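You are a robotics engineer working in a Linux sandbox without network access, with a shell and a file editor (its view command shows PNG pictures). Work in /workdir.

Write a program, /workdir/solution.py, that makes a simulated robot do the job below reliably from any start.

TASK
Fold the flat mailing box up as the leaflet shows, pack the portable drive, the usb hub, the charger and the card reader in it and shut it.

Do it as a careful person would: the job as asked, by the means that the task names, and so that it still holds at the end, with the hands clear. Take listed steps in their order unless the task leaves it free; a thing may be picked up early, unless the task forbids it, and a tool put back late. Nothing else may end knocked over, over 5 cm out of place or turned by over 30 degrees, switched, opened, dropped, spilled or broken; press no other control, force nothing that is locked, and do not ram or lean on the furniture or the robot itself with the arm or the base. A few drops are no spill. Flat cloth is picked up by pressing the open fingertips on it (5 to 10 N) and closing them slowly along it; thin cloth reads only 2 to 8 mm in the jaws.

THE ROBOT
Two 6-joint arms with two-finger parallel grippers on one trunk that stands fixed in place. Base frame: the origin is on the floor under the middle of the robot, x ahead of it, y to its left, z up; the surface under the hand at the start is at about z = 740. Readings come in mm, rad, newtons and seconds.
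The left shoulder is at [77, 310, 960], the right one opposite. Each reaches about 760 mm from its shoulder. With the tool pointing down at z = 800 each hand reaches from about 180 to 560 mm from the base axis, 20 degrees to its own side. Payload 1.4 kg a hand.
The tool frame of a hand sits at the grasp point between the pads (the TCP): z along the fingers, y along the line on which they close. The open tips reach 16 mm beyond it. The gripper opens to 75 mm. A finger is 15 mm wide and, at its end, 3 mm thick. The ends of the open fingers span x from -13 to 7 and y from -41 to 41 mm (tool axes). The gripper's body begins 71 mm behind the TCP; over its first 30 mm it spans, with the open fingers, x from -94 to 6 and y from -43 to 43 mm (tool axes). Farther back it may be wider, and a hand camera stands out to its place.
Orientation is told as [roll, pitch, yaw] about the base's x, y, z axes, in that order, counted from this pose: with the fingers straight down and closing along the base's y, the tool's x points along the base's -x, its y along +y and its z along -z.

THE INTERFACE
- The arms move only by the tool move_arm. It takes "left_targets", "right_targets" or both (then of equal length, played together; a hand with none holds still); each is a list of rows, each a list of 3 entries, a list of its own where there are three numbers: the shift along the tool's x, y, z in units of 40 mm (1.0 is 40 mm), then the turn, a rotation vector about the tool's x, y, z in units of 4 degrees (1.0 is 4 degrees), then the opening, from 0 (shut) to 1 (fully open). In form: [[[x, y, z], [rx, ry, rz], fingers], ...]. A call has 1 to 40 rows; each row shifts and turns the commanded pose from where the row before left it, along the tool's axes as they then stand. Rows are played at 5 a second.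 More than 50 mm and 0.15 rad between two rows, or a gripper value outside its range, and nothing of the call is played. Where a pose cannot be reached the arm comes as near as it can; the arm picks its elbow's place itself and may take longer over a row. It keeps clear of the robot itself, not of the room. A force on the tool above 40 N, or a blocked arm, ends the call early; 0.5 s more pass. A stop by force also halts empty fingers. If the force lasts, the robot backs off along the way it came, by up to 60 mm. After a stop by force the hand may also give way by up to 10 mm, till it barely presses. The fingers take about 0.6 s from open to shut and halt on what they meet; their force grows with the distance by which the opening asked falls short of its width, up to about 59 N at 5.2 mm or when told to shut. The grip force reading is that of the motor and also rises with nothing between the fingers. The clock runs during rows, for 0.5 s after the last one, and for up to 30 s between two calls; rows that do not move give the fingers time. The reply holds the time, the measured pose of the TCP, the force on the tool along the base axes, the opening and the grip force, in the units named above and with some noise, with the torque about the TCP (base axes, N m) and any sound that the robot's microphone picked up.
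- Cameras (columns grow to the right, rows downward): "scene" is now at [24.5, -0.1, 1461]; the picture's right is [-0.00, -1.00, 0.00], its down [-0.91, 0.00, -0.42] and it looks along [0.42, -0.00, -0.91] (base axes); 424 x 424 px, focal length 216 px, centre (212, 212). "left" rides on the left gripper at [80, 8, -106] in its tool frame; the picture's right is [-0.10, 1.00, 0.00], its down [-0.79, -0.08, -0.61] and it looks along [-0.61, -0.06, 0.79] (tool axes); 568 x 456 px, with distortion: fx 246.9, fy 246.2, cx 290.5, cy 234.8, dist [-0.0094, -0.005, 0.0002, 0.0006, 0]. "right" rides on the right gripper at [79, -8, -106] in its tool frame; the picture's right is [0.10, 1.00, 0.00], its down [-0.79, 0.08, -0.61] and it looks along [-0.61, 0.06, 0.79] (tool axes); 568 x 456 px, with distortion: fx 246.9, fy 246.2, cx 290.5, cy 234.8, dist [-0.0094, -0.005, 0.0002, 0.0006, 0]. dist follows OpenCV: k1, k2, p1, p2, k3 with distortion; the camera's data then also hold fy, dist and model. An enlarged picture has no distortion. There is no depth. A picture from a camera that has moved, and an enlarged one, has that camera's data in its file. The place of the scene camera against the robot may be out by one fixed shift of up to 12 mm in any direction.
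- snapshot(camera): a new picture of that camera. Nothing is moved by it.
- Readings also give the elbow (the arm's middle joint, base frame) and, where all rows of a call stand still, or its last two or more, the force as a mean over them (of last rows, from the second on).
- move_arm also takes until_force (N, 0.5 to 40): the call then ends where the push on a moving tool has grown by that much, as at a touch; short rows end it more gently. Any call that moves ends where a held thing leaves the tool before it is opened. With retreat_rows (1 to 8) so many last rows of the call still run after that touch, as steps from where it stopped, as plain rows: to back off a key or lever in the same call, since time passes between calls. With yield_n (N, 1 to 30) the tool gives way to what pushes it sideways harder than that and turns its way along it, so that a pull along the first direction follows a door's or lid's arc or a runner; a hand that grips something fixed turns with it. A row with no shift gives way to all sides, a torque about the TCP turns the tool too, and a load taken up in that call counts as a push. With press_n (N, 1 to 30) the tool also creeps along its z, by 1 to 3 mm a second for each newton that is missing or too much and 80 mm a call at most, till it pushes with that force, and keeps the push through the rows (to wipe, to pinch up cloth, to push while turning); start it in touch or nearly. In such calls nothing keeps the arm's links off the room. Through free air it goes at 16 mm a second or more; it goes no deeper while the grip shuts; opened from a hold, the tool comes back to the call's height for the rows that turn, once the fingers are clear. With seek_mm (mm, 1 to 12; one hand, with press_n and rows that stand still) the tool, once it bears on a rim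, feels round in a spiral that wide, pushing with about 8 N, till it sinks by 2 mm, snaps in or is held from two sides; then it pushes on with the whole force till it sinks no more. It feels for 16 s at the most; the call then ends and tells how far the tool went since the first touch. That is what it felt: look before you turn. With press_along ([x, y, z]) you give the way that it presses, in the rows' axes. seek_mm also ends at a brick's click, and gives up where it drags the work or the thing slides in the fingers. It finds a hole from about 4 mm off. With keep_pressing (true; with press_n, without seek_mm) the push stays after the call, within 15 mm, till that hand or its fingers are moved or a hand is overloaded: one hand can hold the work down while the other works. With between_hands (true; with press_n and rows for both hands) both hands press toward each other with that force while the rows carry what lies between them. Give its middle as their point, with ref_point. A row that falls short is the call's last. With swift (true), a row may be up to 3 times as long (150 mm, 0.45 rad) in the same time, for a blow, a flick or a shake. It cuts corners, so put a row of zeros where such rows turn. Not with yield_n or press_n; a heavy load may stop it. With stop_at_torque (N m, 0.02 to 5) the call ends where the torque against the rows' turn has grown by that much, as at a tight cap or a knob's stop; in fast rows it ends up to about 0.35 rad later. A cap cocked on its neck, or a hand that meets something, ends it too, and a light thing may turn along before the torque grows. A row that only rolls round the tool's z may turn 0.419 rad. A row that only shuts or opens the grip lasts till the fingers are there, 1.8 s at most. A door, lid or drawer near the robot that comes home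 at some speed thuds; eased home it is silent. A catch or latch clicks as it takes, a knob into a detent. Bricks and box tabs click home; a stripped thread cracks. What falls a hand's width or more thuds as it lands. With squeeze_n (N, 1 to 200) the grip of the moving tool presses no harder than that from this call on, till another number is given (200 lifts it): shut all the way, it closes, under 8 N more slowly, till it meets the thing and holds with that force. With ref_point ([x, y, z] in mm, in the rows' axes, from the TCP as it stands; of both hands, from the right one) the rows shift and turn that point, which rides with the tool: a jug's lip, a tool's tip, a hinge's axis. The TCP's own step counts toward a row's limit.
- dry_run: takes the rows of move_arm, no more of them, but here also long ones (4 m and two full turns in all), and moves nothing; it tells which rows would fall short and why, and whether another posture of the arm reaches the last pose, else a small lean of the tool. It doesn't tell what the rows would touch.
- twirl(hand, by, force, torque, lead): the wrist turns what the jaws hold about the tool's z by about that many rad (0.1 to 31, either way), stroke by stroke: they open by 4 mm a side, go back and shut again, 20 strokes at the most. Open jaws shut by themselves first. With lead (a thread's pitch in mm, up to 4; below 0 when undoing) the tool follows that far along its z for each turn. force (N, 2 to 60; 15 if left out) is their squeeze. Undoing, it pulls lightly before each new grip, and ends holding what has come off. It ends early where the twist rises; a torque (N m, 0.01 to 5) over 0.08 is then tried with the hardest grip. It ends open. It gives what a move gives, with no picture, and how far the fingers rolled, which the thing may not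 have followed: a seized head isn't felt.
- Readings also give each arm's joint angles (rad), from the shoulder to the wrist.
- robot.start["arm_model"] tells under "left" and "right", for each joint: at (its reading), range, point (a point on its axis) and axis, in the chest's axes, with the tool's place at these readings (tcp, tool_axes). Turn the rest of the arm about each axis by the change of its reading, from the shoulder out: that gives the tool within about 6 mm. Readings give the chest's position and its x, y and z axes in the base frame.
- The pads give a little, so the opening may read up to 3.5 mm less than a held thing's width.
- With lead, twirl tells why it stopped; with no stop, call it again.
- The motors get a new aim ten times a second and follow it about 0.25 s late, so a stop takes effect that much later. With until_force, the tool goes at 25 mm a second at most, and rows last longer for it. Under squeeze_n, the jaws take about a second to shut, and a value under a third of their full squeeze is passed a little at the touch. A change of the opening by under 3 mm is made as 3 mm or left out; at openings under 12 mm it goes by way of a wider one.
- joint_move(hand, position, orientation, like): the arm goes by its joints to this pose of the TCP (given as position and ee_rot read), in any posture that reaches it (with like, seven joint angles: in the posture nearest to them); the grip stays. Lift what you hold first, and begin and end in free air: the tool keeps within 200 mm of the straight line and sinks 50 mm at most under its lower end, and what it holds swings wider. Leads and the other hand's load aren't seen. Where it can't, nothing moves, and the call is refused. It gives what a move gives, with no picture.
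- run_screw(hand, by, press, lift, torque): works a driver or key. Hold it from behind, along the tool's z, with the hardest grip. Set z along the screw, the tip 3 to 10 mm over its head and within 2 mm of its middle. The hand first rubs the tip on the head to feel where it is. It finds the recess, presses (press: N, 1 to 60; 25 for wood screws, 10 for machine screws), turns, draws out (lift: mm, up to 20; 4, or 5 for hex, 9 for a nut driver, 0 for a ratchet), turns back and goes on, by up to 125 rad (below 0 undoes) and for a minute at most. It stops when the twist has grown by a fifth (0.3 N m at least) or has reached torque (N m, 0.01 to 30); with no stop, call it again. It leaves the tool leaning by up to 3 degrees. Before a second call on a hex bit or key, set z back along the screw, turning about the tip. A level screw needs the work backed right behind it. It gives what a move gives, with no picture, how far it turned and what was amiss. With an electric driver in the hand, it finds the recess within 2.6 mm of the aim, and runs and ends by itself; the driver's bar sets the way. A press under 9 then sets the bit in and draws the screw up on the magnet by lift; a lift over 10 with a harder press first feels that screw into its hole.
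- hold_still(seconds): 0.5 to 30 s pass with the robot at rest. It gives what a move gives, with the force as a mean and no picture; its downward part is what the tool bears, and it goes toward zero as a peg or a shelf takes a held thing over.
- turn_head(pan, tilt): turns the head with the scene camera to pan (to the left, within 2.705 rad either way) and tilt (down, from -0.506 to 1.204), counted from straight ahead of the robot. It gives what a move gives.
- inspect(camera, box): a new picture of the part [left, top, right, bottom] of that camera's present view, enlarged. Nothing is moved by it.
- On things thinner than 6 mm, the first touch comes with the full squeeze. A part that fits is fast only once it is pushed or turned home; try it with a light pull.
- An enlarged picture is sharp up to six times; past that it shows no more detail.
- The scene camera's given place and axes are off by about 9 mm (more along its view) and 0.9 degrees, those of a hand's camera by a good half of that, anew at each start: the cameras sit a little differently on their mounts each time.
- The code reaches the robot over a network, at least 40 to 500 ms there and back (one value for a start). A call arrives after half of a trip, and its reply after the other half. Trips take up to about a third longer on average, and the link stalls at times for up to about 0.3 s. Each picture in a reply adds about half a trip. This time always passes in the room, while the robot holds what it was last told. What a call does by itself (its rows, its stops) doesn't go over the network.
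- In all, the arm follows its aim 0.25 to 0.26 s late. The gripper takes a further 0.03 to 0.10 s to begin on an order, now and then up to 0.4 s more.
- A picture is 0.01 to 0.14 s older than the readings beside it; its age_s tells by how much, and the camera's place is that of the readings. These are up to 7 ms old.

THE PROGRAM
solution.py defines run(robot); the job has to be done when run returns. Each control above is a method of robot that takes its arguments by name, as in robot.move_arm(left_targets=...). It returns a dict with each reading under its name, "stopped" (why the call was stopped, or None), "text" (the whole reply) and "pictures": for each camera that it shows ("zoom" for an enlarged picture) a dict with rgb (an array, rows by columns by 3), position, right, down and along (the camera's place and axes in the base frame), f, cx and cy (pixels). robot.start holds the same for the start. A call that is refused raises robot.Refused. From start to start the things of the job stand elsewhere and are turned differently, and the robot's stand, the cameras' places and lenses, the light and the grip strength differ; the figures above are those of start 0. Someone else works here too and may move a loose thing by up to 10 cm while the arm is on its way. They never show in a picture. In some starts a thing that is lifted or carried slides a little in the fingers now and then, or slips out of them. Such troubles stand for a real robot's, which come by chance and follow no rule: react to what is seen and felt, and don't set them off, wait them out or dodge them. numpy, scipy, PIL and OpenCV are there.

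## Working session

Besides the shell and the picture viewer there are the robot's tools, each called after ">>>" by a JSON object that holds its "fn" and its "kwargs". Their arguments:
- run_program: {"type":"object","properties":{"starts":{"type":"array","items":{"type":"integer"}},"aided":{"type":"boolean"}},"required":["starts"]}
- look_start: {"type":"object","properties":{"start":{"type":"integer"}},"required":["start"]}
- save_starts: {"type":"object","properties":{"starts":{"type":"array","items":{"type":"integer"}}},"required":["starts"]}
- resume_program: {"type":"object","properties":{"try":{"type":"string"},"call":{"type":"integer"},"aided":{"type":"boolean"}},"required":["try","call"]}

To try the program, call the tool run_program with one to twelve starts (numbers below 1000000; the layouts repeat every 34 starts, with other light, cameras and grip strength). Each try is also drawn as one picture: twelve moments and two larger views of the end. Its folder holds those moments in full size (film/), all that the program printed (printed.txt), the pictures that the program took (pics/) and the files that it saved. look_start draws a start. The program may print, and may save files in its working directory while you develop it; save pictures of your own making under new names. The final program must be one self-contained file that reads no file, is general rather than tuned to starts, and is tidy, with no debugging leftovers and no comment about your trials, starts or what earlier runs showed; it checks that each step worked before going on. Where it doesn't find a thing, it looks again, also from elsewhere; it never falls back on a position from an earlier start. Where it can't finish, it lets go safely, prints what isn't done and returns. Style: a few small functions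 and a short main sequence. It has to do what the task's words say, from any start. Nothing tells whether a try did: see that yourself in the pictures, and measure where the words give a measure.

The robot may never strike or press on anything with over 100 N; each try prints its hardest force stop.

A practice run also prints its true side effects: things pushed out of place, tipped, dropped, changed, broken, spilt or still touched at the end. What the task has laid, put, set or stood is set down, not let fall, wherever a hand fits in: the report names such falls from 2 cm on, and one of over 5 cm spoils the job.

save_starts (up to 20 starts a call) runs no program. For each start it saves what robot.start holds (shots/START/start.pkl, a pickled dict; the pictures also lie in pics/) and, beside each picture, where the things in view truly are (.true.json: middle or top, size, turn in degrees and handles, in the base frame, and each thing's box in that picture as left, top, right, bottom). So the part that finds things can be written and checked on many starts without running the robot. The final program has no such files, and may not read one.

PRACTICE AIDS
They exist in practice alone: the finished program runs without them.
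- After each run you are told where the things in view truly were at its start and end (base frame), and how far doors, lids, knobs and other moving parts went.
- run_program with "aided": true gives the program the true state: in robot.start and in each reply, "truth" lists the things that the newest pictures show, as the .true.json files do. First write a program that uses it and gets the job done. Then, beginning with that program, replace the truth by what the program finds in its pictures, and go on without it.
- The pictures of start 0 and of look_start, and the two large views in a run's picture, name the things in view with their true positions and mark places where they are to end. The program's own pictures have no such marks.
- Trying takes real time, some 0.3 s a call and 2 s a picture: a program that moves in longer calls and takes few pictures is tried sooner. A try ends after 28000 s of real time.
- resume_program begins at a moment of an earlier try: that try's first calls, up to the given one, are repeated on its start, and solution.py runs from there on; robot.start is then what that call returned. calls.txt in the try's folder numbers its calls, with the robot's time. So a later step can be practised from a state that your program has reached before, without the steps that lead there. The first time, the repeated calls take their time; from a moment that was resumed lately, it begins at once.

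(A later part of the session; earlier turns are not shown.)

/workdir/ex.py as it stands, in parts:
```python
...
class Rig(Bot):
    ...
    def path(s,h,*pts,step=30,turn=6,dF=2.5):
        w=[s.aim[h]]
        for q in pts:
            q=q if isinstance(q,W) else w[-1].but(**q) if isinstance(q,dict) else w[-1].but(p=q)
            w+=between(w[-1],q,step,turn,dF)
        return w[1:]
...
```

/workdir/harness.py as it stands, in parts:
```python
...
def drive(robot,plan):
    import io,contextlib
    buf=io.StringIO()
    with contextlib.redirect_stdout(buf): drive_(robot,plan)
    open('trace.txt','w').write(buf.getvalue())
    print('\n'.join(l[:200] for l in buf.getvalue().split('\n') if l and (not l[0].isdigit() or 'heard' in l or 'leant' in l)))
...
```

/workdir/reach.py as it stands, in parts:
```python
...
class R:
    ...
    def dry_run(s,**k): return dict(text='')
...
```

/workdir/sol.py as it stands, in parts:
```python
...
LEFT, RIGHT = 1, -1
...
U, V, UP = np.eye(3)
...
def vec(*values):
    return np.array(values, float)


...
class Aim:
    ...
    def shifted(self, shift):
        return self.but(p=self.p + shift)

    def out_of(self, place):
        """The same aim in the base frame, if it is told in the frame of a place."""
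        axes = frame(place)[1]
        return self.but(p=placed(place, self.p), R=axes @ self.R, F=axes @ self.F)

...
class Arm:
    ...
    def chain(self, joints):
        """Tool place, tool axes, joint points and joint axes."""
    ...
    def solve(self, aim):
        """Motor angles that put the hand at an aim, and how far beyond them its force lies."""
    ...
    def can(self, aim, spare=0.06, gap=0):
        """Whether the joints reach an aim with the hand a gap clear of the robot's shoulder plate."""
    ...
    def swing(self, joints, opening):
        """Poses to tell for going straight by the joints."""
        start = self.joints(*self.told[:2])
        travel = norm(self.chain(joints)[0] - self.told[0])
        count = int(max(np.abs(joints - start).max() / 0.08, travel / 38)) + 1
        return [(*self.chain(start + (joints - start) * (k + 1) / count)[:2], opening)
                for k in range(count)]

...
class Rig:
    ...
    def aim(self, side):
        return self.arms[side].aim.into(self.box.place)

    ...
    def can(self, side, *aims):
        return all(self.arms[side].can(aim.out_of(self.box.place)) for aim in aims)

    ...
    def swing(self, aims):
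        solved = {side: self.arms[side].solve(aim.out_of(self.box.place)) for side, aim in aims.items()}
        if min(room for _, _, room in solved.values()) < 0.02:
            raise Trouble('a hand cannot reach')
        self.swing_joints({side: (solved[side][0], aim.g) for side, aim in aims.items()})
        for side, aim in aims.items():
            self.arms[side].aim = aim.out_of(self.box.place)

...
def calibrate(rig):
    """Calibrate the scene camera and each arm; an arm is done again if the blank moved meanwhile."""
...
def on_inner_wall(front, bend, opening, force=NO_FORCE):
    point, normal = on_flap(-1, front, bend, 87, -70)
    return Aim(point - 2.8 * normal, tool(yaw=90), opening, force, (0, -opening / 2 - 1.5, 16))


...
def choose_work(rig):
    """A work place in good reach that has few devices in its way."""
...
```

>>> {"fn": "run_program", "kwargs": {"starts": [28,29,30,31,66,57,61,46]}}

```text
start 28: the program ran to its end; ended at 778 s after 490 calls; force stops 0; side effects: none; picture: runs/125_start28/film.png
truly, at the start (base frame, mm): flat mailing box middle [342.0, -7.0, 741.0], turned -78.0 degrees; portable drive middle [421.0, 187.0, 748.0], turned 73.0 degrees; flat mailing box inside top [344.0, -7.0, 743.0], turned -78.0 degrees; usb hub middle [549.0, 253.0, 749.0], turned -116.0 degrees; charger middle [248.0, -264.0, 750.0], turned 171.0 degrees; card reader middle [447.0, -208.0, 748.0], turned 118.0 degrees; flat mailing box right side middle [368.0, -129.0, 741.0], turned to 0.0 degrees (shut 90.0, open 0.0); flat mailing box right front ear middle [273.0, -149.0, 741.0], turned to -0.0 degrees (shut 90.0, open 0.0); flat mailing box right back ear middle [460.0, -109.0, 741.0], turned to 0.0 degrees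 (shut 90.0, open 0.0); flat mailing box left side middle [316.0, 114.0, 741.0], turned to 0.0 degrees (shut 90.0, open 0.0); flat mailing box front wall middle [250.0, -27.0, 741.0], turned to -0.0 degrees (shut 90.0, open 0.0); flat mailing box left front ear middle [221.0, 94.0, 741.0], turned to -0.0 degrees (shut 90.0, open 0.0); flat mailing box wall top middle [224.0, -33.0, 741.0], turned to -0.0 degrees (shut 90.0, open 0.0); flat mailing box left back ear middle [407.0, 134.0, 741.0], turned to 0.0 degrees (shut 90.0, open 0.0); flat mailing box inner wall middle [200.0, -38.0, 741.0], turned to -0.0 degrees (shut 90.0, open 0.0); flat mailing box back wall middle [434.0, 13.0, 741.0], turned to -0.0 degrees (shut 90.0, open 0.0)
truly, at the end (base frame, mm): flat mailing box middle [355.0, -6.0, 741.0], turned -91.0 degrees; portable drive middle [330.0, 250.0, 748.0], turned 73.0 degrees; flat mailing box inside top [356.0, -6.0, 743.0], turned -91.0 degrees; usb hub middle [549.0, 253.0, 749.0], turned -116.0 degrees; charger middle [248.0, -264.0, 750.0], turned 171.0 degrees; card reader middle [447.0, -208.0, 748.0], turned 118.0 degrees; air bulb middle [245.0, 435.0, 784.0], turned -90.0 degrees; key brush middle [245.0, 495.0, 781.0], turned -90.0 degrees; lens pen middle [245.0, 555.0, 773.0], turned -90.0 degrees; purple cloth middle [446.0, 346.0, 760.0], its own corners [[392.0, 272.0, 742.0], [460.0, 319.0, 741.0], [571.0, 341.0, 741.0], [341.0, 427.0, 741.0]], 31% lying open; flat mailing box right side middle [352.0, -114.0, 763.0], turned to 73.8 degrees (shut 90.0, open 0.0); flat mailing box right front ear middle [281.0, -85.0, 771.0], turned to 83.6 degrees (shut 90.0, open 0.0); kit tray middle [426.0, 590.0, 753.0], turned -90.0 degrees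; flat mailing box left side middle [357.0, 99.0, 764.0], turned to 82.8 degrees (shut 90.0, open 0.0); flat mailing box left front ear middle [284.0, 72.0, 767.0], turned to 82.1 degrees (shut 90.0, open 0.0); flat mailing box right back ear middle [420.0, -91.0, 770.0], turned to 92.9 degrees (shut 90.0, open 0.0)
truly, parts that move: flat mailing box right side turns from 90 (shut) to 0 (open) degrees: 0 at the start, 0 to 148.9 on the way, 73.8 at the end; flat mailing box right front ear turns from 90 (shut) to 0 (open) degrees: -0 at the start, -33.1 to 159 on the way, 83.6 at the end; flat mailing box right back ear turns from 90 (shut) to 0 (open) degrees: 0 at the start, -33.1 to 172 on the way, 92.9 at the end; flat mailing box left side turns from 90 (shut) to 0 (open) degrees: 0 at the start, -0.1 to 151 on the way, 82.8 at the end; flat mailing box front wall turns from 90 (shut) to 0 (open) degrees: -0 at the start, -0 to 87.6 on the way, 41.2 at the end; flat mailing box left front ear turns from 90 (shut) to 0 (open) degrees: -0 at the start, -40.6 to 157.5 on the way, 82.1 at the end; flat mailing box wall top turns from 90 (shut) to 0 (open) degrees: -0 at the start, -0 to 1.4 on the way, 1.2 at the end; flat mailing box left back ear turns from 90 (shut) to 0 (open) degrees: 0 at the start, -40.6 to 172.1 on the way, 93.6 at the end
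folding the side walls up: the left hand is not where it should be
rolling the inner wall over: a pose was out of reach
rolling the inner wall over: a pose was out of reach
rolling the inner wall over: a pose was out of reach
rolling the inner wall over: a pose was out of reach
Gave up at: rolling the inner wall over. Not done: folding the tray, packing the devices, shutting the box.

start 29: the program ran to its end; ended at 1011 s after 658 calls; force stops 0; side effects: none; picture: runs/125_start29/film.png
truly, at the start (base frame, mm): flat mailing box middle [392.0, -134.0, 741.0], turned -73.0 degrees; portable drive middle [312.0, 68.0, 748.0], turned -42.0 degrees; flat mailing box inside top [394.0, -134.0, 743.0], turned -73.0 degrees; usb hub middle [557.0, 96.0, 749.0], turned -91.0 degrees; charger middle [381.0, -329.0, 750.0], turned -101.0 degrees; card reader middle [638.0, -272.0, 748.0], turned -67.0 degrees; flat mailing box left front ear middle [263.0, -45.0, 741.0], turned to -0.0 degrees (shut 90.0, open 0.0); flat mailing box right front ear middle [337.0, -281.0, 741.0], turned to -0.0 degrees (shut 90.0, open 0.0); flat mailing box left side middle [355.0, -16.0, 741.0], turned to 0.0 degrees (shut 90.0, open 0.0); flat mailing box wall top middle [277.0, -170.0, 741.0], turned to -0.0 degrees (shut 90.0, open 0.0); flat mailing box inner wall middle [253.0, -178.0, 741.0], turned to -0.0 degrees (shut 90.0, open 0.0); flat mailing box front wall middle [302.0, -162.0, 741.0], turned to -0.0 degrees (shut 90.0, open 0.0); flat mailing box right side middle [429.0, -253.0, 741.0], turned to 0.0 degrees (shut 90.0, open 0.0); flat mailing box left back ear middle [444.0, 12.0, 741.0], turned to 0.0 degrees (shut 90.0, open 0.0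); flat mailing box right back ear middle [518.0, -224.0, 741.0], turned to 0.0 degrees (shut 90.0, open 0.0); air bulb middle [295.0, 335.0, 784.0], turned -90.0 degrees
truly, at the end (base frame, mm): flat mailing box middle [377.0, 64.0, 741.0], turned -178.0 degrees; flat mailing box inside top [377.0, 63.0, 743.0], turned -178.0 degrees; usb hub middle [417.0, 96.0, 752.0], turned 93.0 degrees; key brush middle [295.0, 395.0, 781.0], turned -90.0 degrees; lens pen middle [295.0, 455.0, 773.0], turned -90.0 degrees; air bulb middle [295.0, 335.0, 784.0], turned -90.0 degrees; flat mailing box wall top middle [374.0, 133.0, 787.0], turned to 89.2 degrees (shut 90.0, open 0.0); kit tray middle [476.0, 490.0, 753.0], turned -90.0 degrees; flat mailing box front wall middle [374.0, 136.0, 764.0], turned to 89.4 degrees (shut 90.0, open 0.0); flat mailing box inner wall middle [374.0, 129.0, 765.0], turned to 89.9 degrees (shut 90.0, open 0.0); purple cloth middle [497.0, 243.0, 759.0], its own corners [[441.0, 171.0, 742.0], [509.0, 216.0, 741.0], [624.0, 243.0, 741.0], [392.0, 323.0, 741.0]], 32% lying open; flat mailing box lid flap middle [374.0, 125.0, 762.0], turned to 84.4 degrees (shut 90.0, open 0.0); flat mailing box right side middle [275.0, 61.0, 764.0], turned to 89.7 degrees (shut 90.0, open 0.0); flat mailing box right lid wing middle [281.0, 56.0, 766.0], turned to 93.1 degrees (shut 90.0, open 0.0); flat mailing box lid middle [377.0, 57.0, 783.0], turned to 95.2 degrees (shut 90.0, open 0.0)
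truly, parts that move: flat mailing box left front ear turns from 90 (shut) to 0 (open) degrees: -0 at the start, -52.1 to 152.8 on the way, 89.6 at the end; flat mailing box right front ear turns from 90 (shut) to 0 (open) degrees: -0 at the start, -43.9 to 153.6 on the way, 89.6 at the end; flat mailing box left side turns from 90 (shut) to 0 (open) degrees: 0 at the start, 0 to 154.3 on the way, 91.5 at the end; flat mailing box wall top turns from 90 (shut) to 0 (open) degrees: -0 at the start, -0 to 98.6 on the way, 89.2 at the end; flat mailing box inner wall turns from 90 (shut) to 0 (open) degrees: -0 at the start, -0 to 111.6 on the way, 89.9 at the end; flat mailing box front wall turns from 90 (shut) to 0 (open) degrees: -0 at the start, -0 to 96.3 on the way, 89.4 at the end; flat mailing box right side turns from 90 (shut) to 0 (open) degrees: 0 at the start, 0 to 152 on the way, 89.7 at the end; flat mailing box left back ear turns from 90 (shut) to 0 (open) degrees: 0 at the start, -52.1 to 172.1 on the way, 89.5 at the end
moving the portable drive: stopped in row 4 (left hand): the held thing left the tool; the commanded pose is now the measured one
The box is folded, packed and shut.

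start 30: the program ran to its end; ended at 1081 s after 925 calls; force stops 0; side effects: none; picture: runs/125_start30/film.png
truly, at the start (base frame, mm): flat mailing box middle [356.0, 1.0, 741.0], turned -65.0 degrees; portable drive middle [258.0, 336.0, 748.0], turned 20.0 degrees; flat mailing box inside top [358.0, 2.0, 743.0], turned -65.0 degrees; usb hub middle [327.0, 209.0, 749.0], turned -71.0 degrees; charger middle [331.0, -203.0, 750.0], turned -108.0 degrees; card reader middle [580.0, -142.0, 748.0], turned -15.0 degrees; flat mailing box left back ear middle [387.0, 153.0, 741.0], turned to 0.0 degrees (shut 90.0, open 0.0); flat mailing box right front ear middle [322.0, -153.0, 741.0], turned to -0.0 degrees (shut 90.0, open 0.0); flat mailing box front wall middle [271.0, -40.0, 741.0], turned to -0.0 degrees (shut 90.0, open 0.0); flat mailing box left side middle [303.0, 113.0, 741.0], turned to 0.0 degrees (shut 90.0, open 0.0); flat mailing box wall top middle [248.0, -51.0, 741.0], turned to 0.0 degrees (shut 90.0, open 0.0); flat mailing box right side middle [409.0, -111.0, 741.0], turned to 0.0 degrees (shut 90.0, open 0.0); flat mailing box inner wall middle [225.0, -62.0, 741.0], turned to 0.0 degrees (shut 90.0, open 0.0); flat mailing box left lid wing middle [475.0, 184.0, 741.0], turned to 0.0 degrees (shut 90.0, open 0.0); flat mailing box back wall middle [441.0, 41.0, 741.0], turned to -0.0 degrees (shut 90.0, open 0.0); flat mailing box right back ear middle [494.0, -71.0, 741.0], turned to 0.0 degrees (shut 90.0, open 0.0)
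truly, at the end (base frame, mm): flat mailing box middle [383.0, 68.0, 741.0], turned -179.0 degrees; portable drive middle [423.0, 44.0, 751.0], turned -89.0 degrees; flat mailing box inside top [383.0, 67.0, 743.0], turned -179.0 degrees; usb hub middle [421.0, 103.0, 752.0], turned 91.0 degrees; air bulb middle [245.0, 485.0, 784.0], turned -90.0 degrees; key brush middle [245.0, 545.0, 781.0], turned -90.0 degrees; purple cloth middle [446.0, 396.0, 760.0], its own corners [[392.0, 322.0, 742.0], [460.0, 369.0, 741.0], [571.0, 391.0, 741.0], [341.0, 477.0, 741.0]], 31% lying open; lens pen middle [245.0, 605.0, 773.0], turned -90.0 degrees; flat mailing box wall top middle [382.0, 137.0, 787.0], turned to 87.7 degrees (shut 90.0, open 0.0); flat mailing box front wall middle [381.0, 140.0, 764.0], turned to 89.4 degrees (shut 90.0, open 0.0); flat mailing box inner wall middle [382.0, 133.0, 765.0], turned to 91.4 degrees (shut 90.0, open 0.0); flat mailing box lid flap middle [382.0, 128.0, 762.0], turned to 84.3 degrees (shut 90.0, open 0.0); supply tester middle [170.0, -660.0, 751.0], turned -176.0 degrees; flat mailing box left front ear middle [454.0, 138.0, 763.0], turned to 89.6 degrees (shut 90.0, open 0.0); flat mailing box right side middle [282.0, 66.0, 764.0], turned to 89.7 degrees (shut 90.0, open 0.0); flat mailing box right lid wing middle [287.0, 61.0, 766.0], turned to 93.2 degrees (shut 90.0, open 0.0)
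truly, parts that move: flat mailing box left back ear turns from 90 (shut) to 0 (open) degrees: 0 at the start, -42.5 to 172 on the way, 89.5 at the end; flat mailing box right front ear turns from 90 (shut) to 0 (open) degrees: -0 at the start, -35.4 to 156.3 on the way, 89.6 at the end; flat mailing box front wall turns from 90 (shut) to 0 (open) degrees: -0 at the start, -0 to 102.9 on the way, 89.4 at the end; flat mailing box left side turns from 90 (shut) to 0 (open) degrees: 0 at the start, 0 to 151.6 on the way, 91.5 at the end; flat mailing box wall top turns from 90 (shut) to 0 (open) degrees: 0 at the start, 0 to 98.6 on the way, 87.7 at the end; flat mailing box right side turns from 90 (shut) to 0 (open) degrees: 0 at the start, -0.1 to 149.5 on the way, 89.7 at the end; flat mailing box inner wall turns from 90 (shut) to 0 (open) degrees: 0 at the start, 0 to 111.1 on the way, 91.4 at the end; flat mailing box left lid wing turns from 90 (shut) to 0 (open) degrees: 0 at the start, 0 to 172 on the way, 93.9 at the end
folding the tuck flap: stopped in row 5 (left hand): the arm was blocked (hand on something outside); the commanded pose is now the measured one
The box is folded, packed and shut.

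start 31: the program ran to its end; ended at 931 s after 602 calls; force stops 0; side effects: none; picture: runs/125_start31/film.png
truly, at the start (base frame, mm): flat mailing box middle [445.0, -9.0, 741.0], turned -83.0 degrees; portable drive middle [364.0, 215.0, 748.0], turned -160.0 degrees; flat mailing box inside top [447.0, -9.0, 743.0], turned -83.0 degrees; usb hub middle [547.0, 220.0, 749.0], turned -33.0 degrees; charger middle [361.0, -263.0, 750.0], turned -117.0 degrees; card reader middle [588.0, -230.0, 748.0], turned 29.0 degrees; flat mailing box right front ear middle [364.0, -143.0, 741.0], turned to -0.0 degrees (shut 90.0, open 0.0); flat mailing box left front ear middle [334.0, 103.0, 741.0], turned to -0.0 degrees (shut 90.0, open 0.0); flat mailing box inner wall middle [301.0, -26.0, 741.0], turned to -0.0 degrees (shut 90.0, open 0.0); flat mailing box wall top middle [326.0, -23.0, 741.0], turned to -0.0 degrees (shut 90.0, open 0.0); flat mailing box left side middle [430.0, 115.0, 741.0], turned to 0.0 degrees (shut 90.0, open 0.0); flat mailing box front wall middle [351.0, -20.0, 741.0], turned to -0.0 degrees (shut 90.0, open 0.0); flat mailing box right side middle [460.0, -132.0, 741.0], turned to 0.0 degrees (shut 90.0, open 0.0); flat mailing box left back ear middle [523.0, 125.0, 741.0], turned to 0.0 degrees (shut 90.0, open 0.0); flat mailing box right back ear middle [553.0, -121.0, 741.0], turned to 0.0 degrees (shut 90.0, open 0.0); air bulb middle [345.0, 435.0, 784.0], turned -90.0 degrees
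truly, at the end (base frame, mm): flat mailing box middle [379.0, 63.0, 741.0], turned -179.0 degrees; portable drive middle [420.0, 39.0, 751.0], turned 91.0 degrees; flat mailing box inside top [379.0, 62.0, 743.0], turned -179.0 degrees; usb hub middle [422.0, 96.0, 752.0], turned -89.0 degrees; air bulb middle [345.0, 435.0, 784.0], turned -90.0 degrees; key brush middle [345.0, 495.0, 781.0], turned -90.0 degrees; lens pen middle [345.0, 555.0, 773.0], turned -90.0 degrees; flat mailing box wall top middle [378.0, 132.0, 787.0], turned to 88.8 degrees (shut 90.0, open 0.0); flat mailing box front wall middle [378.0, 135.0, 764.0], turned to 89.4 degrees (shut 90.0, open 0.0); flat mailing box inner wall middle [378.0, 128.0, 765.0], turned to 90.3 degrees (shut 90.0, open 0.0); flat mailing box lid flap middle [378.0, 123.0, 763.0], turned to 84.7 degrees (shut 90.0, open 0.0); purple cloth middle [546.0, 346.0, 760.0], its own corners [[492.0, 272.0, 742.0], [560.0, 319.0, 741.0], [671.0, 341.0, 741.0], [441.0, 427.0, 741.0]], 31% lying open; flat mailing box right side middle [277.0, 62.0, 764.0], turned to 89.7 degrees (shut 90.0, open 0.0); supply tester middle [270.0, -710.0, 751.0], turned -176.0 degrees; flat mailing box right lid wing middle [283.0, 57.0, 767.0], turned to 92.6 degrees (shut 90.0, open 0.0); flat mailing box lid middle [379.0, 56.0, 784.0], turned to 94.9 degrees (shut 90.0, open 0.0)
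truly, parts that move: flat mailing box right front ear turns from 90 (shut) to 0 (open) degrees: -0 at the start, -37.5 to 152.5 on the way, 89.6 at the end; flat mailing box left front ear turns from 90 (shut) to 0 (open) degrees: -0 at the start, -41.9 to 154.8 on the way, 89.6 at the end; flat mailing box inner wall turns from 90 (shut) to 0 (open) degrees: -0 at the start, -0 to 112 on the way, 90.3 at the end; flat mailing box wall top turns from 90 (shut) to 0 (open) degrees: -0 at the start, -0 to 96.8 on the way, 88.8 at the end; flat mailing box left side turns from 90 (shut) to 0 (open) degrees: 0 at the start, 0 to 151.4 on the way, 91.5 at the end; flat mailing box front wall turns from 90 (shut) to 0 (open) degrees: -0 at the start, -0 to 102.8 on the way, 89.4 at the end; flat mailing box right side turns from 90 (shut) to 0 (open) degrees: 0 at the start, 0 to 150.1 on the way, 89.7 at the end; flat mailing box left back ear turns from 90 (shut) to 0 (open) degrees: 0 at the start, -41.8 to 172.1 on the way, 89.6 at the end
The box is folded, packed and shut.

start 66: the program ran to its end; ended at 1139 s after 951 calls; force stops 0; side effects: none; picture: runs/125_start66/film.png
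truly, at the start (base frame, mm): flat mailing box middle [430.0, 22.0, 741.0], turned 82.0 degrees; portable drive middle [279.0, 240.0, 748.0], turned -138.0 degrees; flat mailing box inside top [429.0, 22.0, 743.0], turned 82.0 degrees; usb hub middle [582.0, 224.0, 749.0], turned 174.0 degrees; charger middle [305.0, -166.0, 750.0], turned -79.0 degrees; card reader middle [415.0, -206.0, 748.0], turned 133.0 degrees; flat mailing box right back ear middle [355.0, 158.0, 741.0], turned to 0.0 degrees (shut 90.0, open 0.0); flat mailing box right side middle [448.0, 145.0, 741.0], turned to 0.0 degrees (shut 90.0, open 0.0); flat mailing box right lid wing middle [263.0, 161.0, 741.0], turned to 0.0 degrees (shut 90.0, open 0.0); flat mailing box back wall middle [337.0, 35.0, 741.0], turned to -0.0 degrees (shut 90.0, open 0.0); flat mailing box lid middle [249.0, 48.0, 741.0], turned to -0.0 degrees (shut 90.0, open 0.0); flat mailing box left back ear middle [320.0, -88.0, 741.0], turned to 0.0 degrees (shut 90.0, open 0.0); flat mailing box right front ear middle [544.0, 131.0, 741.0], turned to -0.0 degrees (shut 90.0, open 0.0); flat mailing box left side middle [413.0, -101.0, 741.0], turned to 0.0 degrees (shut 90.0, open 0.0); flat mailing box left lid wing middle [230.0, -64.0, 741.0], turned to 0.0 degrees (shut 90.0, open 0.0); flat mailing box lid flap middle [165.0, 60.0, 741.0], turned to -0.0 degrees (shut 90.0, open 0.0)
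truly, at the end (base frame, mm): flat mailing box middle [386.0, 62.0, 741.0], turned -178.0 degrees; flat mailing box inside top [386.0, 60.0, 743.0], turned -178.0 degrees; card reader middle [337.0, 88.0, 751.0], turned 92.0 degrees; air bulb middle [245.0, 485.0, 784.0], turned -90.0 degrees; key brush middle [245.0, 545.0, 781.0], turned -90.0 degrees; purple cloth middle [446.0, 396.0, 760.0], its own corners [[392.0, 322.0, 742.0], [460.0, 369.0, 741.0], [571.0, 391.0, 741.0], [341.0, 477.0, 741.0]], 31% lying open; lens pen middle [245.0, 605.0, 773.0], turned -90.0 degrees; flat mailing box wall top middle [384.0, 130.0, 787.0], turned to 87.0 degrees (shut 90.0, open 0.0); flat mailing box front wall middle [384.0, 134.0, 764.0], turned to 89.4 degrees (shut 90.0, open 0.0); flat mailing box inner wall middle [384.0, 126.0, 765.0], turned to 92.1 degrees (shut 90.0, open 0.0); flat mailing box lid flap middle [384.0, 122.0, 762.0], turned to 84.4 degrees (shut 90.0, open 0.0); supply tester middle [170.0, -660.0, 751.0], turned -176.0 degrees; flat mailing box right side middle [285.0, 58.0, 764.0], turned to 89.7 degrees (shut 90.0, open 0.0); flat mailing box right lid wing middle [290.0, 54.0, 766.0], turned to 92.6 degrees (shut 90.0, open 0.0); kit tray middle [426.0, 640.0, 753.0], turned -90.0 degrees; flat mailing box lid middle [387.0, 55.0, 783.0], turned to 95.2 degrees (shut 90.0, open 0.0)
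truly, parts that move: flat mailing box right back ear turns from 90 (shut) to 0 (open) degrees: 0 at the start, -32.3 to 172 on the way, 89.5 at the end; flat mailing box right side turns from 90 (shut) to 0 (open) degrees: 0 at the start, 0 to 148.6 on the way, 89.7 at the end; flat mailing box right lid wing turns from 90 (shut) to 0 (open) degrees: 0 at the start, 0 to 172 on the way, 92.6 at the end; flat mailing box back wall turns from 90 (shut) to 0 (open) degrees: -0 at the start, -1.3 to 90.6 on the way, 87.4 at the end; flat mailing box lid turns from 90 (shut) to 0 (open) degrees: -0 at the start, -1.3 to 95.4 on the way, 95.2 at the end; flat mailing box left back ear turns from 90 (shut) to 0 (open) degrees: 0 at the start, -35.2 to 172 on the way, 89.5 at the end; flat mailing box right front ear turns from 90 (shut) to 0 (open) degrees: -0 at the start, -32.3 to 156.6 on the way, 89.6 at the end; flat mailing box left side turns from 90 (shut) to 0 (open) degrees: 0 at the start, 0 to 149.5 on the way, 91.5 at the end
moving the portable drive: stopped in row 1 (left hand): the held thing left the tool; the commanded pose is now the measured one
The box is folded, packed and shut.

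start 57: the program ran to its end; ended at 1082 s after 775 calls; force stops 0; side effects: none; picture: runs/125_start57/film.png
truly, at the start (base frame, mm): flat mailing box middle [414.0, 67.0, 741.0], turned -114.0 degrees; portable drive middle [301.0, 259.0, 748.0], turned -84.0 degrees; flat mailing box inside top [415.0, 66.0, 743.0], turned -114.0 degrees; usb hub middle [492.0, 277.0, 749.0], turned 85.0 degrees; charger middle [525.0, -155.0, 750.0], turned -124.0 degrees; card reader middle [424.0, -159.0, 748.0], turned 126.0 degrees; flat mailing box left front ear middle [375.0, 219.0, 741.0], turned to -0.0 degrees (shut 90.0, open 0.0); flat mailing box wall top middle [303.0, 115.0, 741.0], turned to -0.0 degrees (shut 90.0, open 0.0); flat mailing box front wall middle [327.0, 105.0, 741.0], turned to -0.0 degrees (shut 90.0, open 0.0); flat mailing box inner wall middle [280.0, 125.0, 741.0], turned to 0.0 degrees (shut 90.0, open 0.0); flat mailing box left side middle [463.0, 181.0, 741.0], turned to 0.0 degrees (shut 90.0, open 0.0); flat mailing box left back ear middle [549.0, 143.0, 741.0], turned to 0.0 degrees (shut 90.0, open 0.0); flat mailing box right front ear middle [275.0, -8.0, 741.0], turned to -0.0 degrees (shut 90.0, open 0.0); flat mailing box back wall middle [500.0, 29.0, 741.0], turned to -0.0 degrees (shut 90.0, open 0.0); supply tester middle [220.0, -610.0, 751.0], turned -176.0 degrees; flat mailing box right side middle [364.0, -47.0, 741.0], turned to 0.0 degrees (shut 90.0, open 0.0)
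truly, at the end (base frame, mm): flat mailing box middle [382.0, 105.0, 741.0], turned -179.0 degrees; portable drive middle [416.0, 82.0, 751.0], turned 91.0 degrees; flat mailing box inside top [382.0, 104.0, 743.0], turned -179.0 degrees; usb hub middle [420.0, 140.0, 752.0], turned -89.0 degrees; air bulb middle [295.0, 535.0, 784.0], turned -90.0 degrees; key brush middle [295.0, 595.0, 781.0], turned -90.0 degrees; flat mailing box wall top middle [380.0, 174.0, 787.0], turned to 87.2 degrees (shut 90.0, open 0.0); supply tester middle [220.0, -610.0, 751.0], turned -176.0 degrees; flat mailing box front wall middle [380.0, 177.0, 764.0], turned to 89.4 degrees (shut 90.0, open 0.0); flat mailing box inner wall middle [380.0, 170.0, 765.0], turned to 91.9 degrees (shut 90.0, open 0.0); purple cloth middle [496.0, 446.0, 760.0], its own corners [[442.0, 372.0, 742.0], [510.0, 419.0, 741.0], [621.0, 441.0, 741.0], [391.0, 527.0, 741.0]], 31% lying open; flat mailing box lid flap middle [381.0, 166.0, 763.0], turned to 84.8 degrees (shut 90.0, open 0.0); flat mailing box right side middle [280.0, 104.0, 764.0], turned to 89.7 degrees (shut 90.0, open 0.0); wide supply plug middle [76.0, -606.0, 745.0], turned 165.0 degrees; flat mailing box right lid wing middle [286.0, 99.0, 767.0], turned to 93.6 degrees (shut 90.0, open 0.0); flat mailing box lid middle [382.0, 98.0, 784.0], turned to 94.8 degrees (shut 90.0, open 0.0)
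truly, parts that move: flat mailing box left front ear turns from 90 (shut) to 0 (open) degrees: -0 at the start, -39.8 to 150 on the way, 89.6 at the end; flat mailing box wall top turns from 90 (shut) to 0 (open) degrees: -0 at the start, -0 to 96.2 on the way, 87.2 at the end; flat mailing box front wall turns from 90 (shut) to 0 (open) degrees: -0 at the start, -0 to 99.7 on the way, 89.4 at the end; flat mailing box inner wall turns from 90 (shut) to 0 (open) degrees: 0 at the start, 0 to 112.2 on the way, 91.9 at the end; flat mailing box left side turns from 90 (shut) to 0 (open) degrees: 0 at the start, 0 to 150.7 on the way, 91.5 at the end; flat mailing box left back ear turns from 90 (shut) to 0 (open) degrees: 0 at the start, -39.7 to 172 on the way, 89.5 at the end; flat mailing box right front ear turns from 90 (shut) to 0 (open) degrees: -0 at the start, -54.6 to 155.1 on the way, 89.6 at the end; flat mailing box back wall turns from 90 (shut) to 0 (open) degrees: -0 at the start, -0.9 to 90.6 on the way, 87.4 at the end
moving the usb hub: stopped in row 1 (left hand): the held thing left the tool; the commanded pose is now the measured one
moving the charger: stopped in row 1 (right hand): the held thing left the tool; the commanded pose is now the measured one
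The box is folded, packed and shut.

start 61: the program ran to its end; ended at 1241 s after 682 calls; force stops 0; side effects: none; picture: runs/125_start61/film.png
truly, at the start (base frame, mm): flat mailing box middle [390.0, 78.0, 741.0], turned -96.0 degrees; portable drive middle [303.0, 337.0, 748.0], turned -48.0 degrees; flat mailing box inside top [392.0, 77.0, 743.0], turned -96.0 degrees; usb hub middle [463.0, 290.0, 749.0], turned -93.0 degrees; charger middle [564.0, -155.0, 750.0], turned 137.0 degrees; card reader middle [393.0, -182.0, 748.0], turned -33.0 degrees; flat mailing box left front ear middle [306.0, 211.0, 741.0], turned to -0.0 degrees (shut 90.0, open 0.0); flat mailing box left side middle [403.0, 201.0, 741.0], turned to 0.0 degrees (shut 90.0, open 0.0); flat mailing box front wall middle [297.0, 87.0, 741.0], turned to -0.0 degrees (shut 90.0, open 0.0); flat mailing box wall top middle [271.0, 90.0, 741.0], turned to -0.0 degrees (shut 90.0, open 0.0); flat mailing box inner wall middle [246.0, 92.0, 741.0], turned to 0.0 degrees (shut 90.0, open 0.0); flat mailing box left back ear middle [496.0, 192.0, 741.0], turned to 0.0 degrees (shut 90.0, open 0.0); purple cloth middle [446.0, 446.0, 760.0], its own corners [[392.0, 372.0, 742.0], [460.0, 419.0, 741.0], [571.0, 441.0, 741.0], [341.0, 527.0, 741.0]], 31% lying open; flat mailing box back wall middle [484.0, 68.0, 741.0], turned to -0.0 degrees (shut 90.0, open 0.0); supply tester middle [170.0, -610.0, 751.0], turned -176.0 degrees; flat mailing box right front ear middle [282.0, -36.0, 741.0], turned to -0.0 degrees (shut 90.0, open 0.0)
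truly, at the end (base frame, mm): flat mailing box middle [384.0, 106.0, 741.0], turned -178.0 degrees; portable drive middle [420.0, 84.0, 751.0], turned 92.0 degrees; flat mailing box inside top [384.0, 105.0, 743.0], turned -178.0 degrees; usb hub middle [420.0, 140.0, 752.0], turned 91.0 degrees; air bulb middle [245.0, 535.0, 784.0], turned -90.0 degrees; key brush middle [245.0, 595.0, 781.0], turned -90.0 degrees; purple cloth middle [446.0, 446.0, 760.0], its own corners [[392.0, 372.0, 742.0], [460.0, 419.0, 741.0], [571.0, 441.0, 741.0], [341.0, 527.0, 741.0]], 31% lying open; flat mailing box wall top middle [382.0, 175.0, 787.0], turned to 90.3 degrees (shut 90.0, open 0.0); flat mailing box front wall middle [382.0, 178.0, 764.0], turned to 89.4 degrees (shut 90.0, open 0.0); supply tester middle [170.0, -610.0, 751.0], turned -176.0 degrees; flat mailing box inner wall middle [382.0, 171.0, 764.0], turned to 88.8 degrees (shut 90.0, open 0.0); lens pen middle [245.0, 655.0, 773.0], turned -90.0 degrees; flat mailing box lid flap middle [382.0, 166.0, 762.0], turned to 84.4 degrees (shut 90.0, open 0.0); flat mailing box right side middle [283.0, 103.0, 764.0], turned to 89.7 degrees (shut 90.0, open 0.0); flat mailing box right lid wing middle [289.0, 99.0, 766.0], turned to 94.4 degrees (shut 90.0, open 0.0); flat mailing box lid middle [384.0, 99.0, 783.0], turned to 95.1 degrees (shut 90.0, open 0.0)
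truly, parts that move: flat mailing box left front ear turns from 90 (shut) to 0 (open) degrees: -0 at the start, -45.8 to 150.8 on the way, 89.6 at the end; flat mailing box left side turns from 90 (shut) to 0 (open) degrees: 0 at the start, 0 to 152.5 on the way, 91.5 at the end; flat mailing box front wall turns from 90 (shut) to 0 (open) degrees: -0 at the start, -0 to 95.5 on the way, 89.4 at the end; flat mailing box wall top turns from 90 (shut) to 0 (open) degrees: -0 at the start, -0 to 98.6 on the way, 90.3 at the end; flat mailing box inner wall turns from 90 (shut) to 0 (open) degrees: 0 at the start, 0 to 111.9 on the way, 88.8 at the end; flat mailing box left back ear turns from 90 (shut) to 0 (open) degrees: 0 at the start, -45.8 to 172 on the way, 89.5 at the end; flat mailing box back wall turns from 90 (shut) to 0 (open) degrees: -0 at the start, -1.2 to 90.6 on the way, 87.4 at the end; flat mailing box right front ear turns from 90 (shut) to 0 (open) degrees: -0 at the start, -40.9 to 154.1 on the way, 89.6 at the end
The box is folded, packed and shut.

start 46: the program ran to its end; ended at 965 s after 759 calls; force stops 0; side effects: none; picture: runs/125_start46/film.png
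truly, at the start (base frame, mm): flat mailing box middle [356.0, -35.0, 741.0], turned -65.0 degrees; portable drive middle [334.0, 253.0, 748.0], turned 165.0 degrees; flat mailing box inside top [358.0, -34.0, 743.0], turned -65.0 degrees; usb hub middle [273.0, 155.0, 749.0], turned -81.0 degrees; charger middle [300.0, -246.0, 750.0], turned 71.0 degrees; card reader middle [609.0, -214.0, 748.0], turned -174.0 degrees; flat mailing box left side middle [305.0, 78.0, 741.0], turned to 0.0 degrees (shut 90.0, open 0.0); flat mailing box left front ear middle [217.0, 37.0, 741.0], turned to -0.0 degrees (shut 90.0, open 0.0); flat mailing box right front ear middle [320.0, -188.0, 741.0], turned to -0.0 degrees (shut 90.0, open 0.0); flat mailing box wall top middle [247.0, -85.0, 741.0], turned to -0.0 degrees (shut 90.0, open 0.0); flat mailing box inner wall middle [224.0, -96.0, 741.0], turned to 0.0 degrees (shut 90.0, open 0.0); flat mailing box left back ear middle [390.0, 117.0, 741.0], turned to 0.0 degrees (shut 90.0, open 0.0); flat mailing box front wall middle [271.0, -74.0, 741.0], turned to -0.0 degrees (shut 90.0, open 0.0); flat mailing box right side middle [408.0, -148.0, 741.0], turned to 0.0 degrees (shut 90.0, open 0.0); flat mailing box back wall middle [442.0, 4.0, 741.0], turned to -0.0 degrees (shut 90.0, open 0.0); flat mailing box left lid wing middle [478.0, 146.0, 741.0], turned to 0.0 degrees (shut 90.0, open 0.0)
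truly, at the end (base frame, mm): flat mailing box middle [380.0, 72.0, 741.0], turned -178.0 degrees; portable drive middle [422.0, 48.0, 751.0], turned 92.0 degrees; flat mailing box inside top [380.0, 70.0, 743.0], turned -178.0 degrees; usb hub middle [418.0, 105.0, 752.0], turned 92.0 degrees; air bulb middle [245.0, 435.0, 784.0], turned -90.0 degrees; key brush middle [245.0, 495.0, 781.0], turned -90.0 degrees; lens pen middle [245.0, 555.0, 773.0], turned -90.0 degrees; purple cloth middle [446.0, 346.0, 760.0], its own corners [[392.0, 272.0, 742.0], [460.0, 319.0, 741.0], [571.0, 341.0, 741.0], [341.0, 427.0, 741.0]], 31% lying open; flat mailing box wall top middle [378.0, 141.0, 787.0], turned to 89.2 degrees (shut 90.0, open 0.0); flat mailing box front wall middle [378.0, 144.0, 764.0], turned to 89.4 degrees (shut 90.0, open 0.0); flat mailing box inner wall middle [378.0, 137.0, 765.0], turned to 89.9 degrees (shut 90.0, open 0.0); flat mailing box lid flap middle [378.0, 132.0, 763.0], turned to 84.5 degrees (shut 90.0, open 0.0); kit tray middle [426.0, 590.0, 753.0], turned -90.0 degrees; flat mailing box right side middle [278.0, 69.0, 764.0], turned to 89.7 degrees (shut 90.0, open 0.0); flat mailing box right lid wing middle [284.0, 64.0, 767.0], turned to 93.5 degrees (shut 90.0, open 0.0); supply tester middle [170.0, -710.0, 751.0], turned -176.0 degrees
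truly, parts that move: flat mailing box left side turns from 90 (shut) to 0 (open) degrees: 0 at the start, 0 to 151 on the way, 91.5 at the end; flat mailing box left front ear turns from 90 (shut) to 0 (open) degrees: -0 at the start, -40.7 to 156.3 on the way, 89.6 at the end; flat mailing box right front ear turns from 90 (shut) to 0 (open) degrees: -0 at the start, -35 to 153.2 on the way, 89.6 at the end; flat mailing box wall top turns from 90 (shut) to 0 (open) degrees: -0 at the start, -0 to 98.2 on the way, 89.2 at the end; flat mailing box inner wall turns from 90 (shut) to 0 (open) degrees: 0 at the start, 0 to 113.5 on the way, 89.9 at the end; flat mailing box left back ear turns from 90 (shut) to 0 (open) degrees: 0 at the start, -40.7 to 172 on the way, 89.5 at the end; flat mailing box front wall turns from 90 (shut) to 0 (open) degrees: -0 at the start, -0 to 103.4 on the way, 89.4 at the end; flat mailing box right side turns from 90 (shut) to 0 (open) degrees: 0 at the start, 0 to 149.4 on the way, 89.7 at the end
moving the portable drive: stopped in row 3 (left hand): the held thing left the tool; the commanded pose is now the measured one
moving the charger: stopped in row 3 (right hand): the held thing left the tool; the commanded pose is now the measured one
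The box is folded, packed and shut.
```

```bash
cd /workdir; cat runs/125_start28/printed.txt; wc -l runs/125_start28/calls.txt; sed -n '380,490p' runs/125_start28/calls.txt | cut -c1-220 | tr '\n' ';' | cut -c1-3500; ls runs/125_start28 runs/125_start28/pics | tail -30
```

```text
folding the side walls up: the left hand is not where it should be
rolling the inner wall over: a pose was out of reach
rolling the inner wall over: a pose was out of reach
rolling the inner wall over: a pose was out of reach
rolling the inner wall over: a pose was out of reach
Gave up at: rolling the inner wall over. Not done: folding the tray, packing the devices, shutting the box.
490 runs/125_start28/calls.txt
380 538.6 s move_arm;381 542.9 s move_arm;382 545.4 s move_arm;383 549.5 s move_arm;384 550.0 s inspect;385 553.9 s move_arm;386 555.2 s move_arm;387 556.5 s move_arm;388 557.9 s move_arm;389 561.0 s move_arm;390 562.3 s move_arm;391 564.0 s move_arm;392 571.0 s move_arm;393 574.9 s move_arm;394 579.0 s move_arm;395 580.4 s move_arm;396 584.1 s move_arm;397 586.6 s move_arm;398 588.0 s move_arm;399 588.4 s dry_run;400 591.3 s move_arm;401 592.6 s move_arm;402 593.0 s dry_run;403 593.4 s dry_run;404 593.8 s dry_run;405 595.5 s move_arm;406 599.5 s move_arm;407 599.9 s dry_run;408 600.3 s dry_run;409 600.7 s dry_run;410 601.1 s dry_run;411 601.5 s dry_run;412 604.5 s move_arm;413 605.0 s dry_run;414 613.8 s move_arm;415 615.1 s move_arm;416 615.5 s dry_run;417 615.9 s dry_run;418 616.3 s dry_run;419 618.2 s move_arm;420 623.4 s move_arm;421 623.8 s dry_run;422 627.9 s move_arm;423 630.5 s move_arm;424 634.6 s move_arm;425 635.0 s inspect;426 638.9 s move_arm;427 640.2 s move_arm;428 641.5 s move_arm;429 642.6 s move_arm;430 645.5 s move_arm;431 648.9 s move_arm;432 653.8 s move_arm;433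 656.1 s move_arm;434 659.4 s move_arm;435 659.8 s inspect;436 663.5 s move_arm;437 664.8 s move_arm;438 667.1 s move_arm;439 672.0 s move_arm;440 673.4 s move_arm;441 676.0 s move_arm;442 677.3 s move_arm;443 678.5 s joint_move;444 680.6 s move_arm;445 682.0 s move_arm;446 683.1 s joint_move;447 688.1 s move_arm;448 688.5 s inspect;449 692.3 s move_arm;450 693.6 s move_arm;451 695.9 s move_arm;452 700.8 s move_arm;453 702.2 s move_arm;454 704.7 s move_arm;455 706.0 s move_arm;456 707.1 s joint_move;457 709.2 s move_arm;458 710.6 s move_arm;459 711.7 s joint_move;460 716.6 s move_arm;461 717.0 s inspect;462 720.8 s move_arm;463 722.1 s move_arm;464 724.5 s move_arm;465 729.4 s move_arm;466 730.7 s move_arm;467 733.2 s move_arm;468 734.6 s move_arm;469 735.7 s joint_move;470 737.8 s move_arm;471 739.1 s move_arm;472 740.2 s joint_move;473 745.1 s move_arm;474 745.6 s inspect;475 749.4 s move_arm;476 750.8 s move_arm;477 753.1 s move_arm;478 758.0 s move_arm;479 759.3 s move_arm;480 761.8 s move_arm;481 763.2 s move_arm;482 764.3 s joint_move;483 766.4 s move_arm;484 767.7 s move_arm;485 768.9 s joint_move;486 773.8 s move_arm;487 774.2 s inspect;488 775.7 s joint_move;489 776.9 s joint_move;490 778.0 s move_arm;
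319_zoom.json
319_zoom.png
320_zoom.json
320_zoom.png
360_zoom.json
360_zoom.png
361_zoom.json
361_zoom.png
362_zoom.json
362_zoom.png
363_zoom.json
363_zoom.png
364_zoom.json
364_zoom.png
365_zoom.json
365_zoom.png
430_zoom.json
430_zoom.png
473_zoom.json
473_zoom.png
484_zoom.json
484_zoom.png
498_zoom.json
498_zoom.png
511_zoom.json
511_zoom.png
525_zoom.json
525_zoom.png
539_zoom.json
539_zoom.png
```

View /workdir/runs/125_start28/film.png

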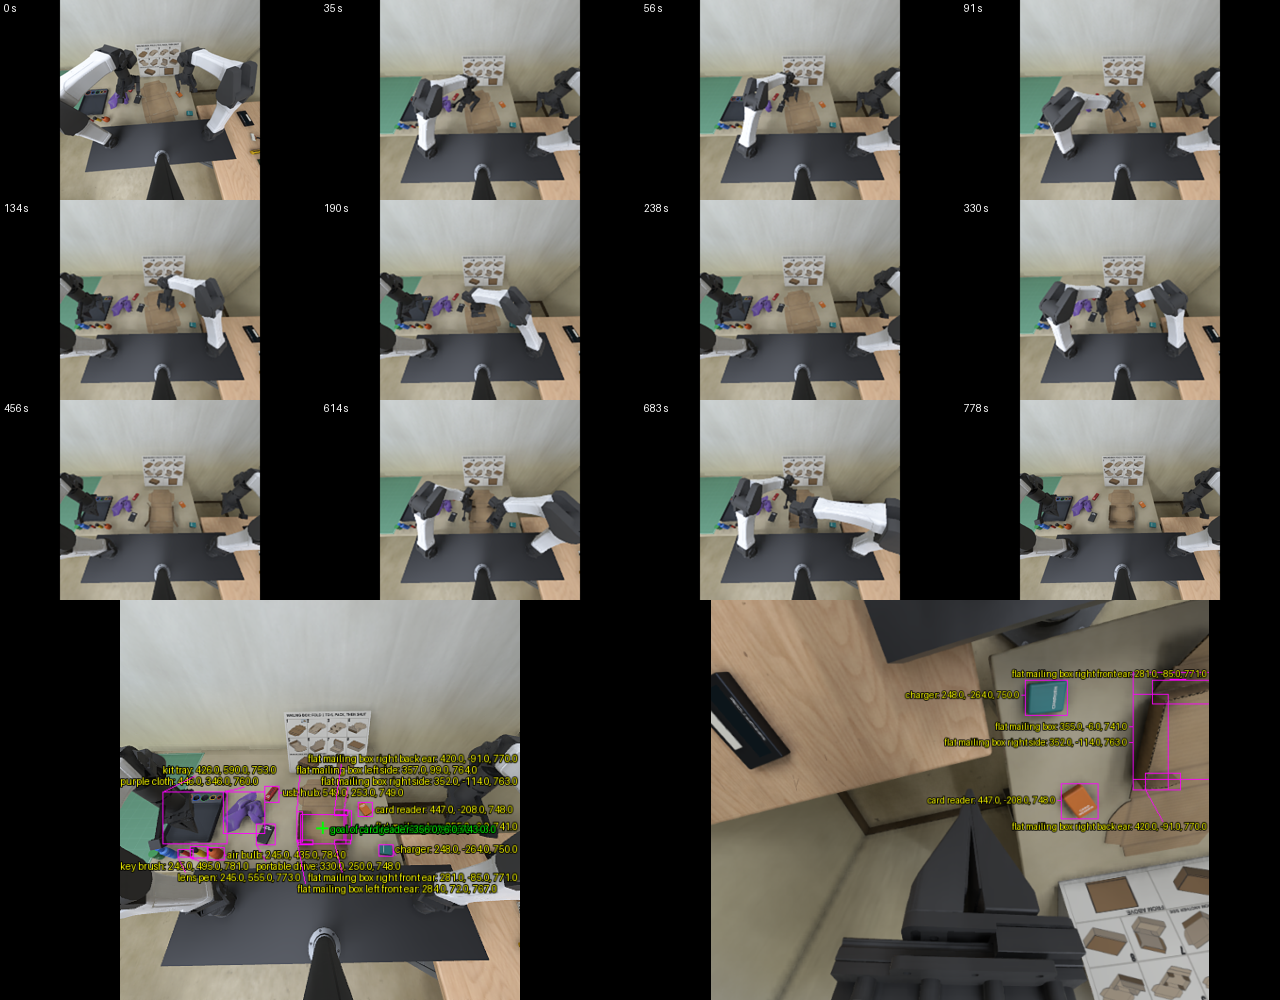

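```bash
cd /workdir; ls runs/125_start28; cat > solution.py <<'EOF'
import sys; sys.path.insert(0,'/workdir')
from harness import *
def plan(rig):
    calibrate(rig)
    work=choose_work(rig); print('work',work, 'errors',rig.arms[RIGHT].errors)
    arm=rig.arms[RIGHT]
    for x in (345,351,361,371,381):
      for front in (36,42):
        place=vec(x,work.place[1],0)
        a=on_inner_wall(front,0,0).shifted(-16*U)
        aims=[b.out_of(place) for b in (a.shifted(40*UP),a,on_inner_wall(front+10,0,0,(1,0,0)),on_inner_wall(76,5,30,(2,0,0)))]
        joints=[sum(arm.solve(aim)[:2]) for aim in aims]
        poses=arm.swing(joints[0],0)[-28:]+[(*arm.chain(j)[:2],aim.g) for j,aim in zip(joints,aims)]
        rows=[row for row,_ in arm.rows(poses,900,180)]
        print('x',x,'front',front,'gap',[max([g for g in range(0,60,3) if arm.can(b,0,g)],default=-1) for b in aims],[round(arm.solve(b)[2],2) for b in aims],poses[-3][0],len(rows))
        print('   >',rig.robot.dry_run(right_targets=rows)['text'][:400].replace('\n',' '))
def run(robot): drive(robot,plan)
EOF
cat reach.py | head -30
```

```text
calls.txt
film
film.png
pics
printed.txt
solution.py
"""offline: which steps cannot be reached, over the calibrations met so far"""
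import sys,pickle,glob,inspect,traceback; sys.path.insert(0,'/workdir')
import numpy as np, sol, fake2
from sol import *
np.set_printoptions(precision=0,suppress=True,linewidth=200)
CAL={}
for f in sorted(glob.glob('runs/*/rigs.pkl')):
    if int(f.split('/')[1][:3])<85: continue
    try: S=pickle.load(open(f,'rb'))
    except Exception: continue
    if S: CAL[f.split('/')[1].split('_')[1]]=S[sorted(S)[-1]]['arms']
class R:
    class Refused(Exception): pass
    start=pickle.load(open('shots/0/start.pkl','rb'))
    def dry_run(s,**k): return dict(text='')
def play(rig,poses,**o):
    for side,own in poses.items(): rig.arms[side].told=own[-1]
    if o.get('squeeze_n')==12: rig.clicks=2
Rig.play=play; Rig.tip=lambda rig,side: rig.aim(side).p; Rig.opening=lambda rig,side:3
def make(cal,place,folds={}):
    rig=Rig(R()); rig.box=Box(place,folds)
    for s in HANDS: rig.arms[s].errors=CAL[cal][s].errors
    rig.park(); return rig
SIDES={('side',1):82,('side',-1):82}; EARS={(e,s):85 for e in('front ear','back ear') for s in HANDS}
OUT={(e,s):-27 for e in('front ear','back ear') for s in HANDS}
TRAYS={'sideL':(lambda r:fold_side(r,1),{}),'sideR':(lambda r:fold_side(r,-1),{}),'earsL':(lambda r:fold_ears(r,1),SIDES|OUT),'earsR':(lambda r:fold_ears(r,-1),SIDES|OUT),
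 'front':(raise_front,SIDES|EARS),'roll':(roll_front,SIDES|EARS|dict(front=45)),'back':(raise_back,TRAY),'toRoomy':(lambda r:slide_box(r,ROOMY),TRAY)}
LIDS={'lay':(lay_lid_back,TRAY|dict(back=38)),'wingL':(lambda r:fold_wing(r,1),TRAY),'wingR':(lambda r:fold_wing(r,-1),TRAY),'turn':(lambda r:slide_box(r,TURNING,TURNED),TRAY)}
ENDS={'tuck':(fold_tuck,TRAY),'shut':(shut_lid,TRAY|dict(back=5))}
def test(steps,places,rng,only=None,size=(6,6,2.5)):
```

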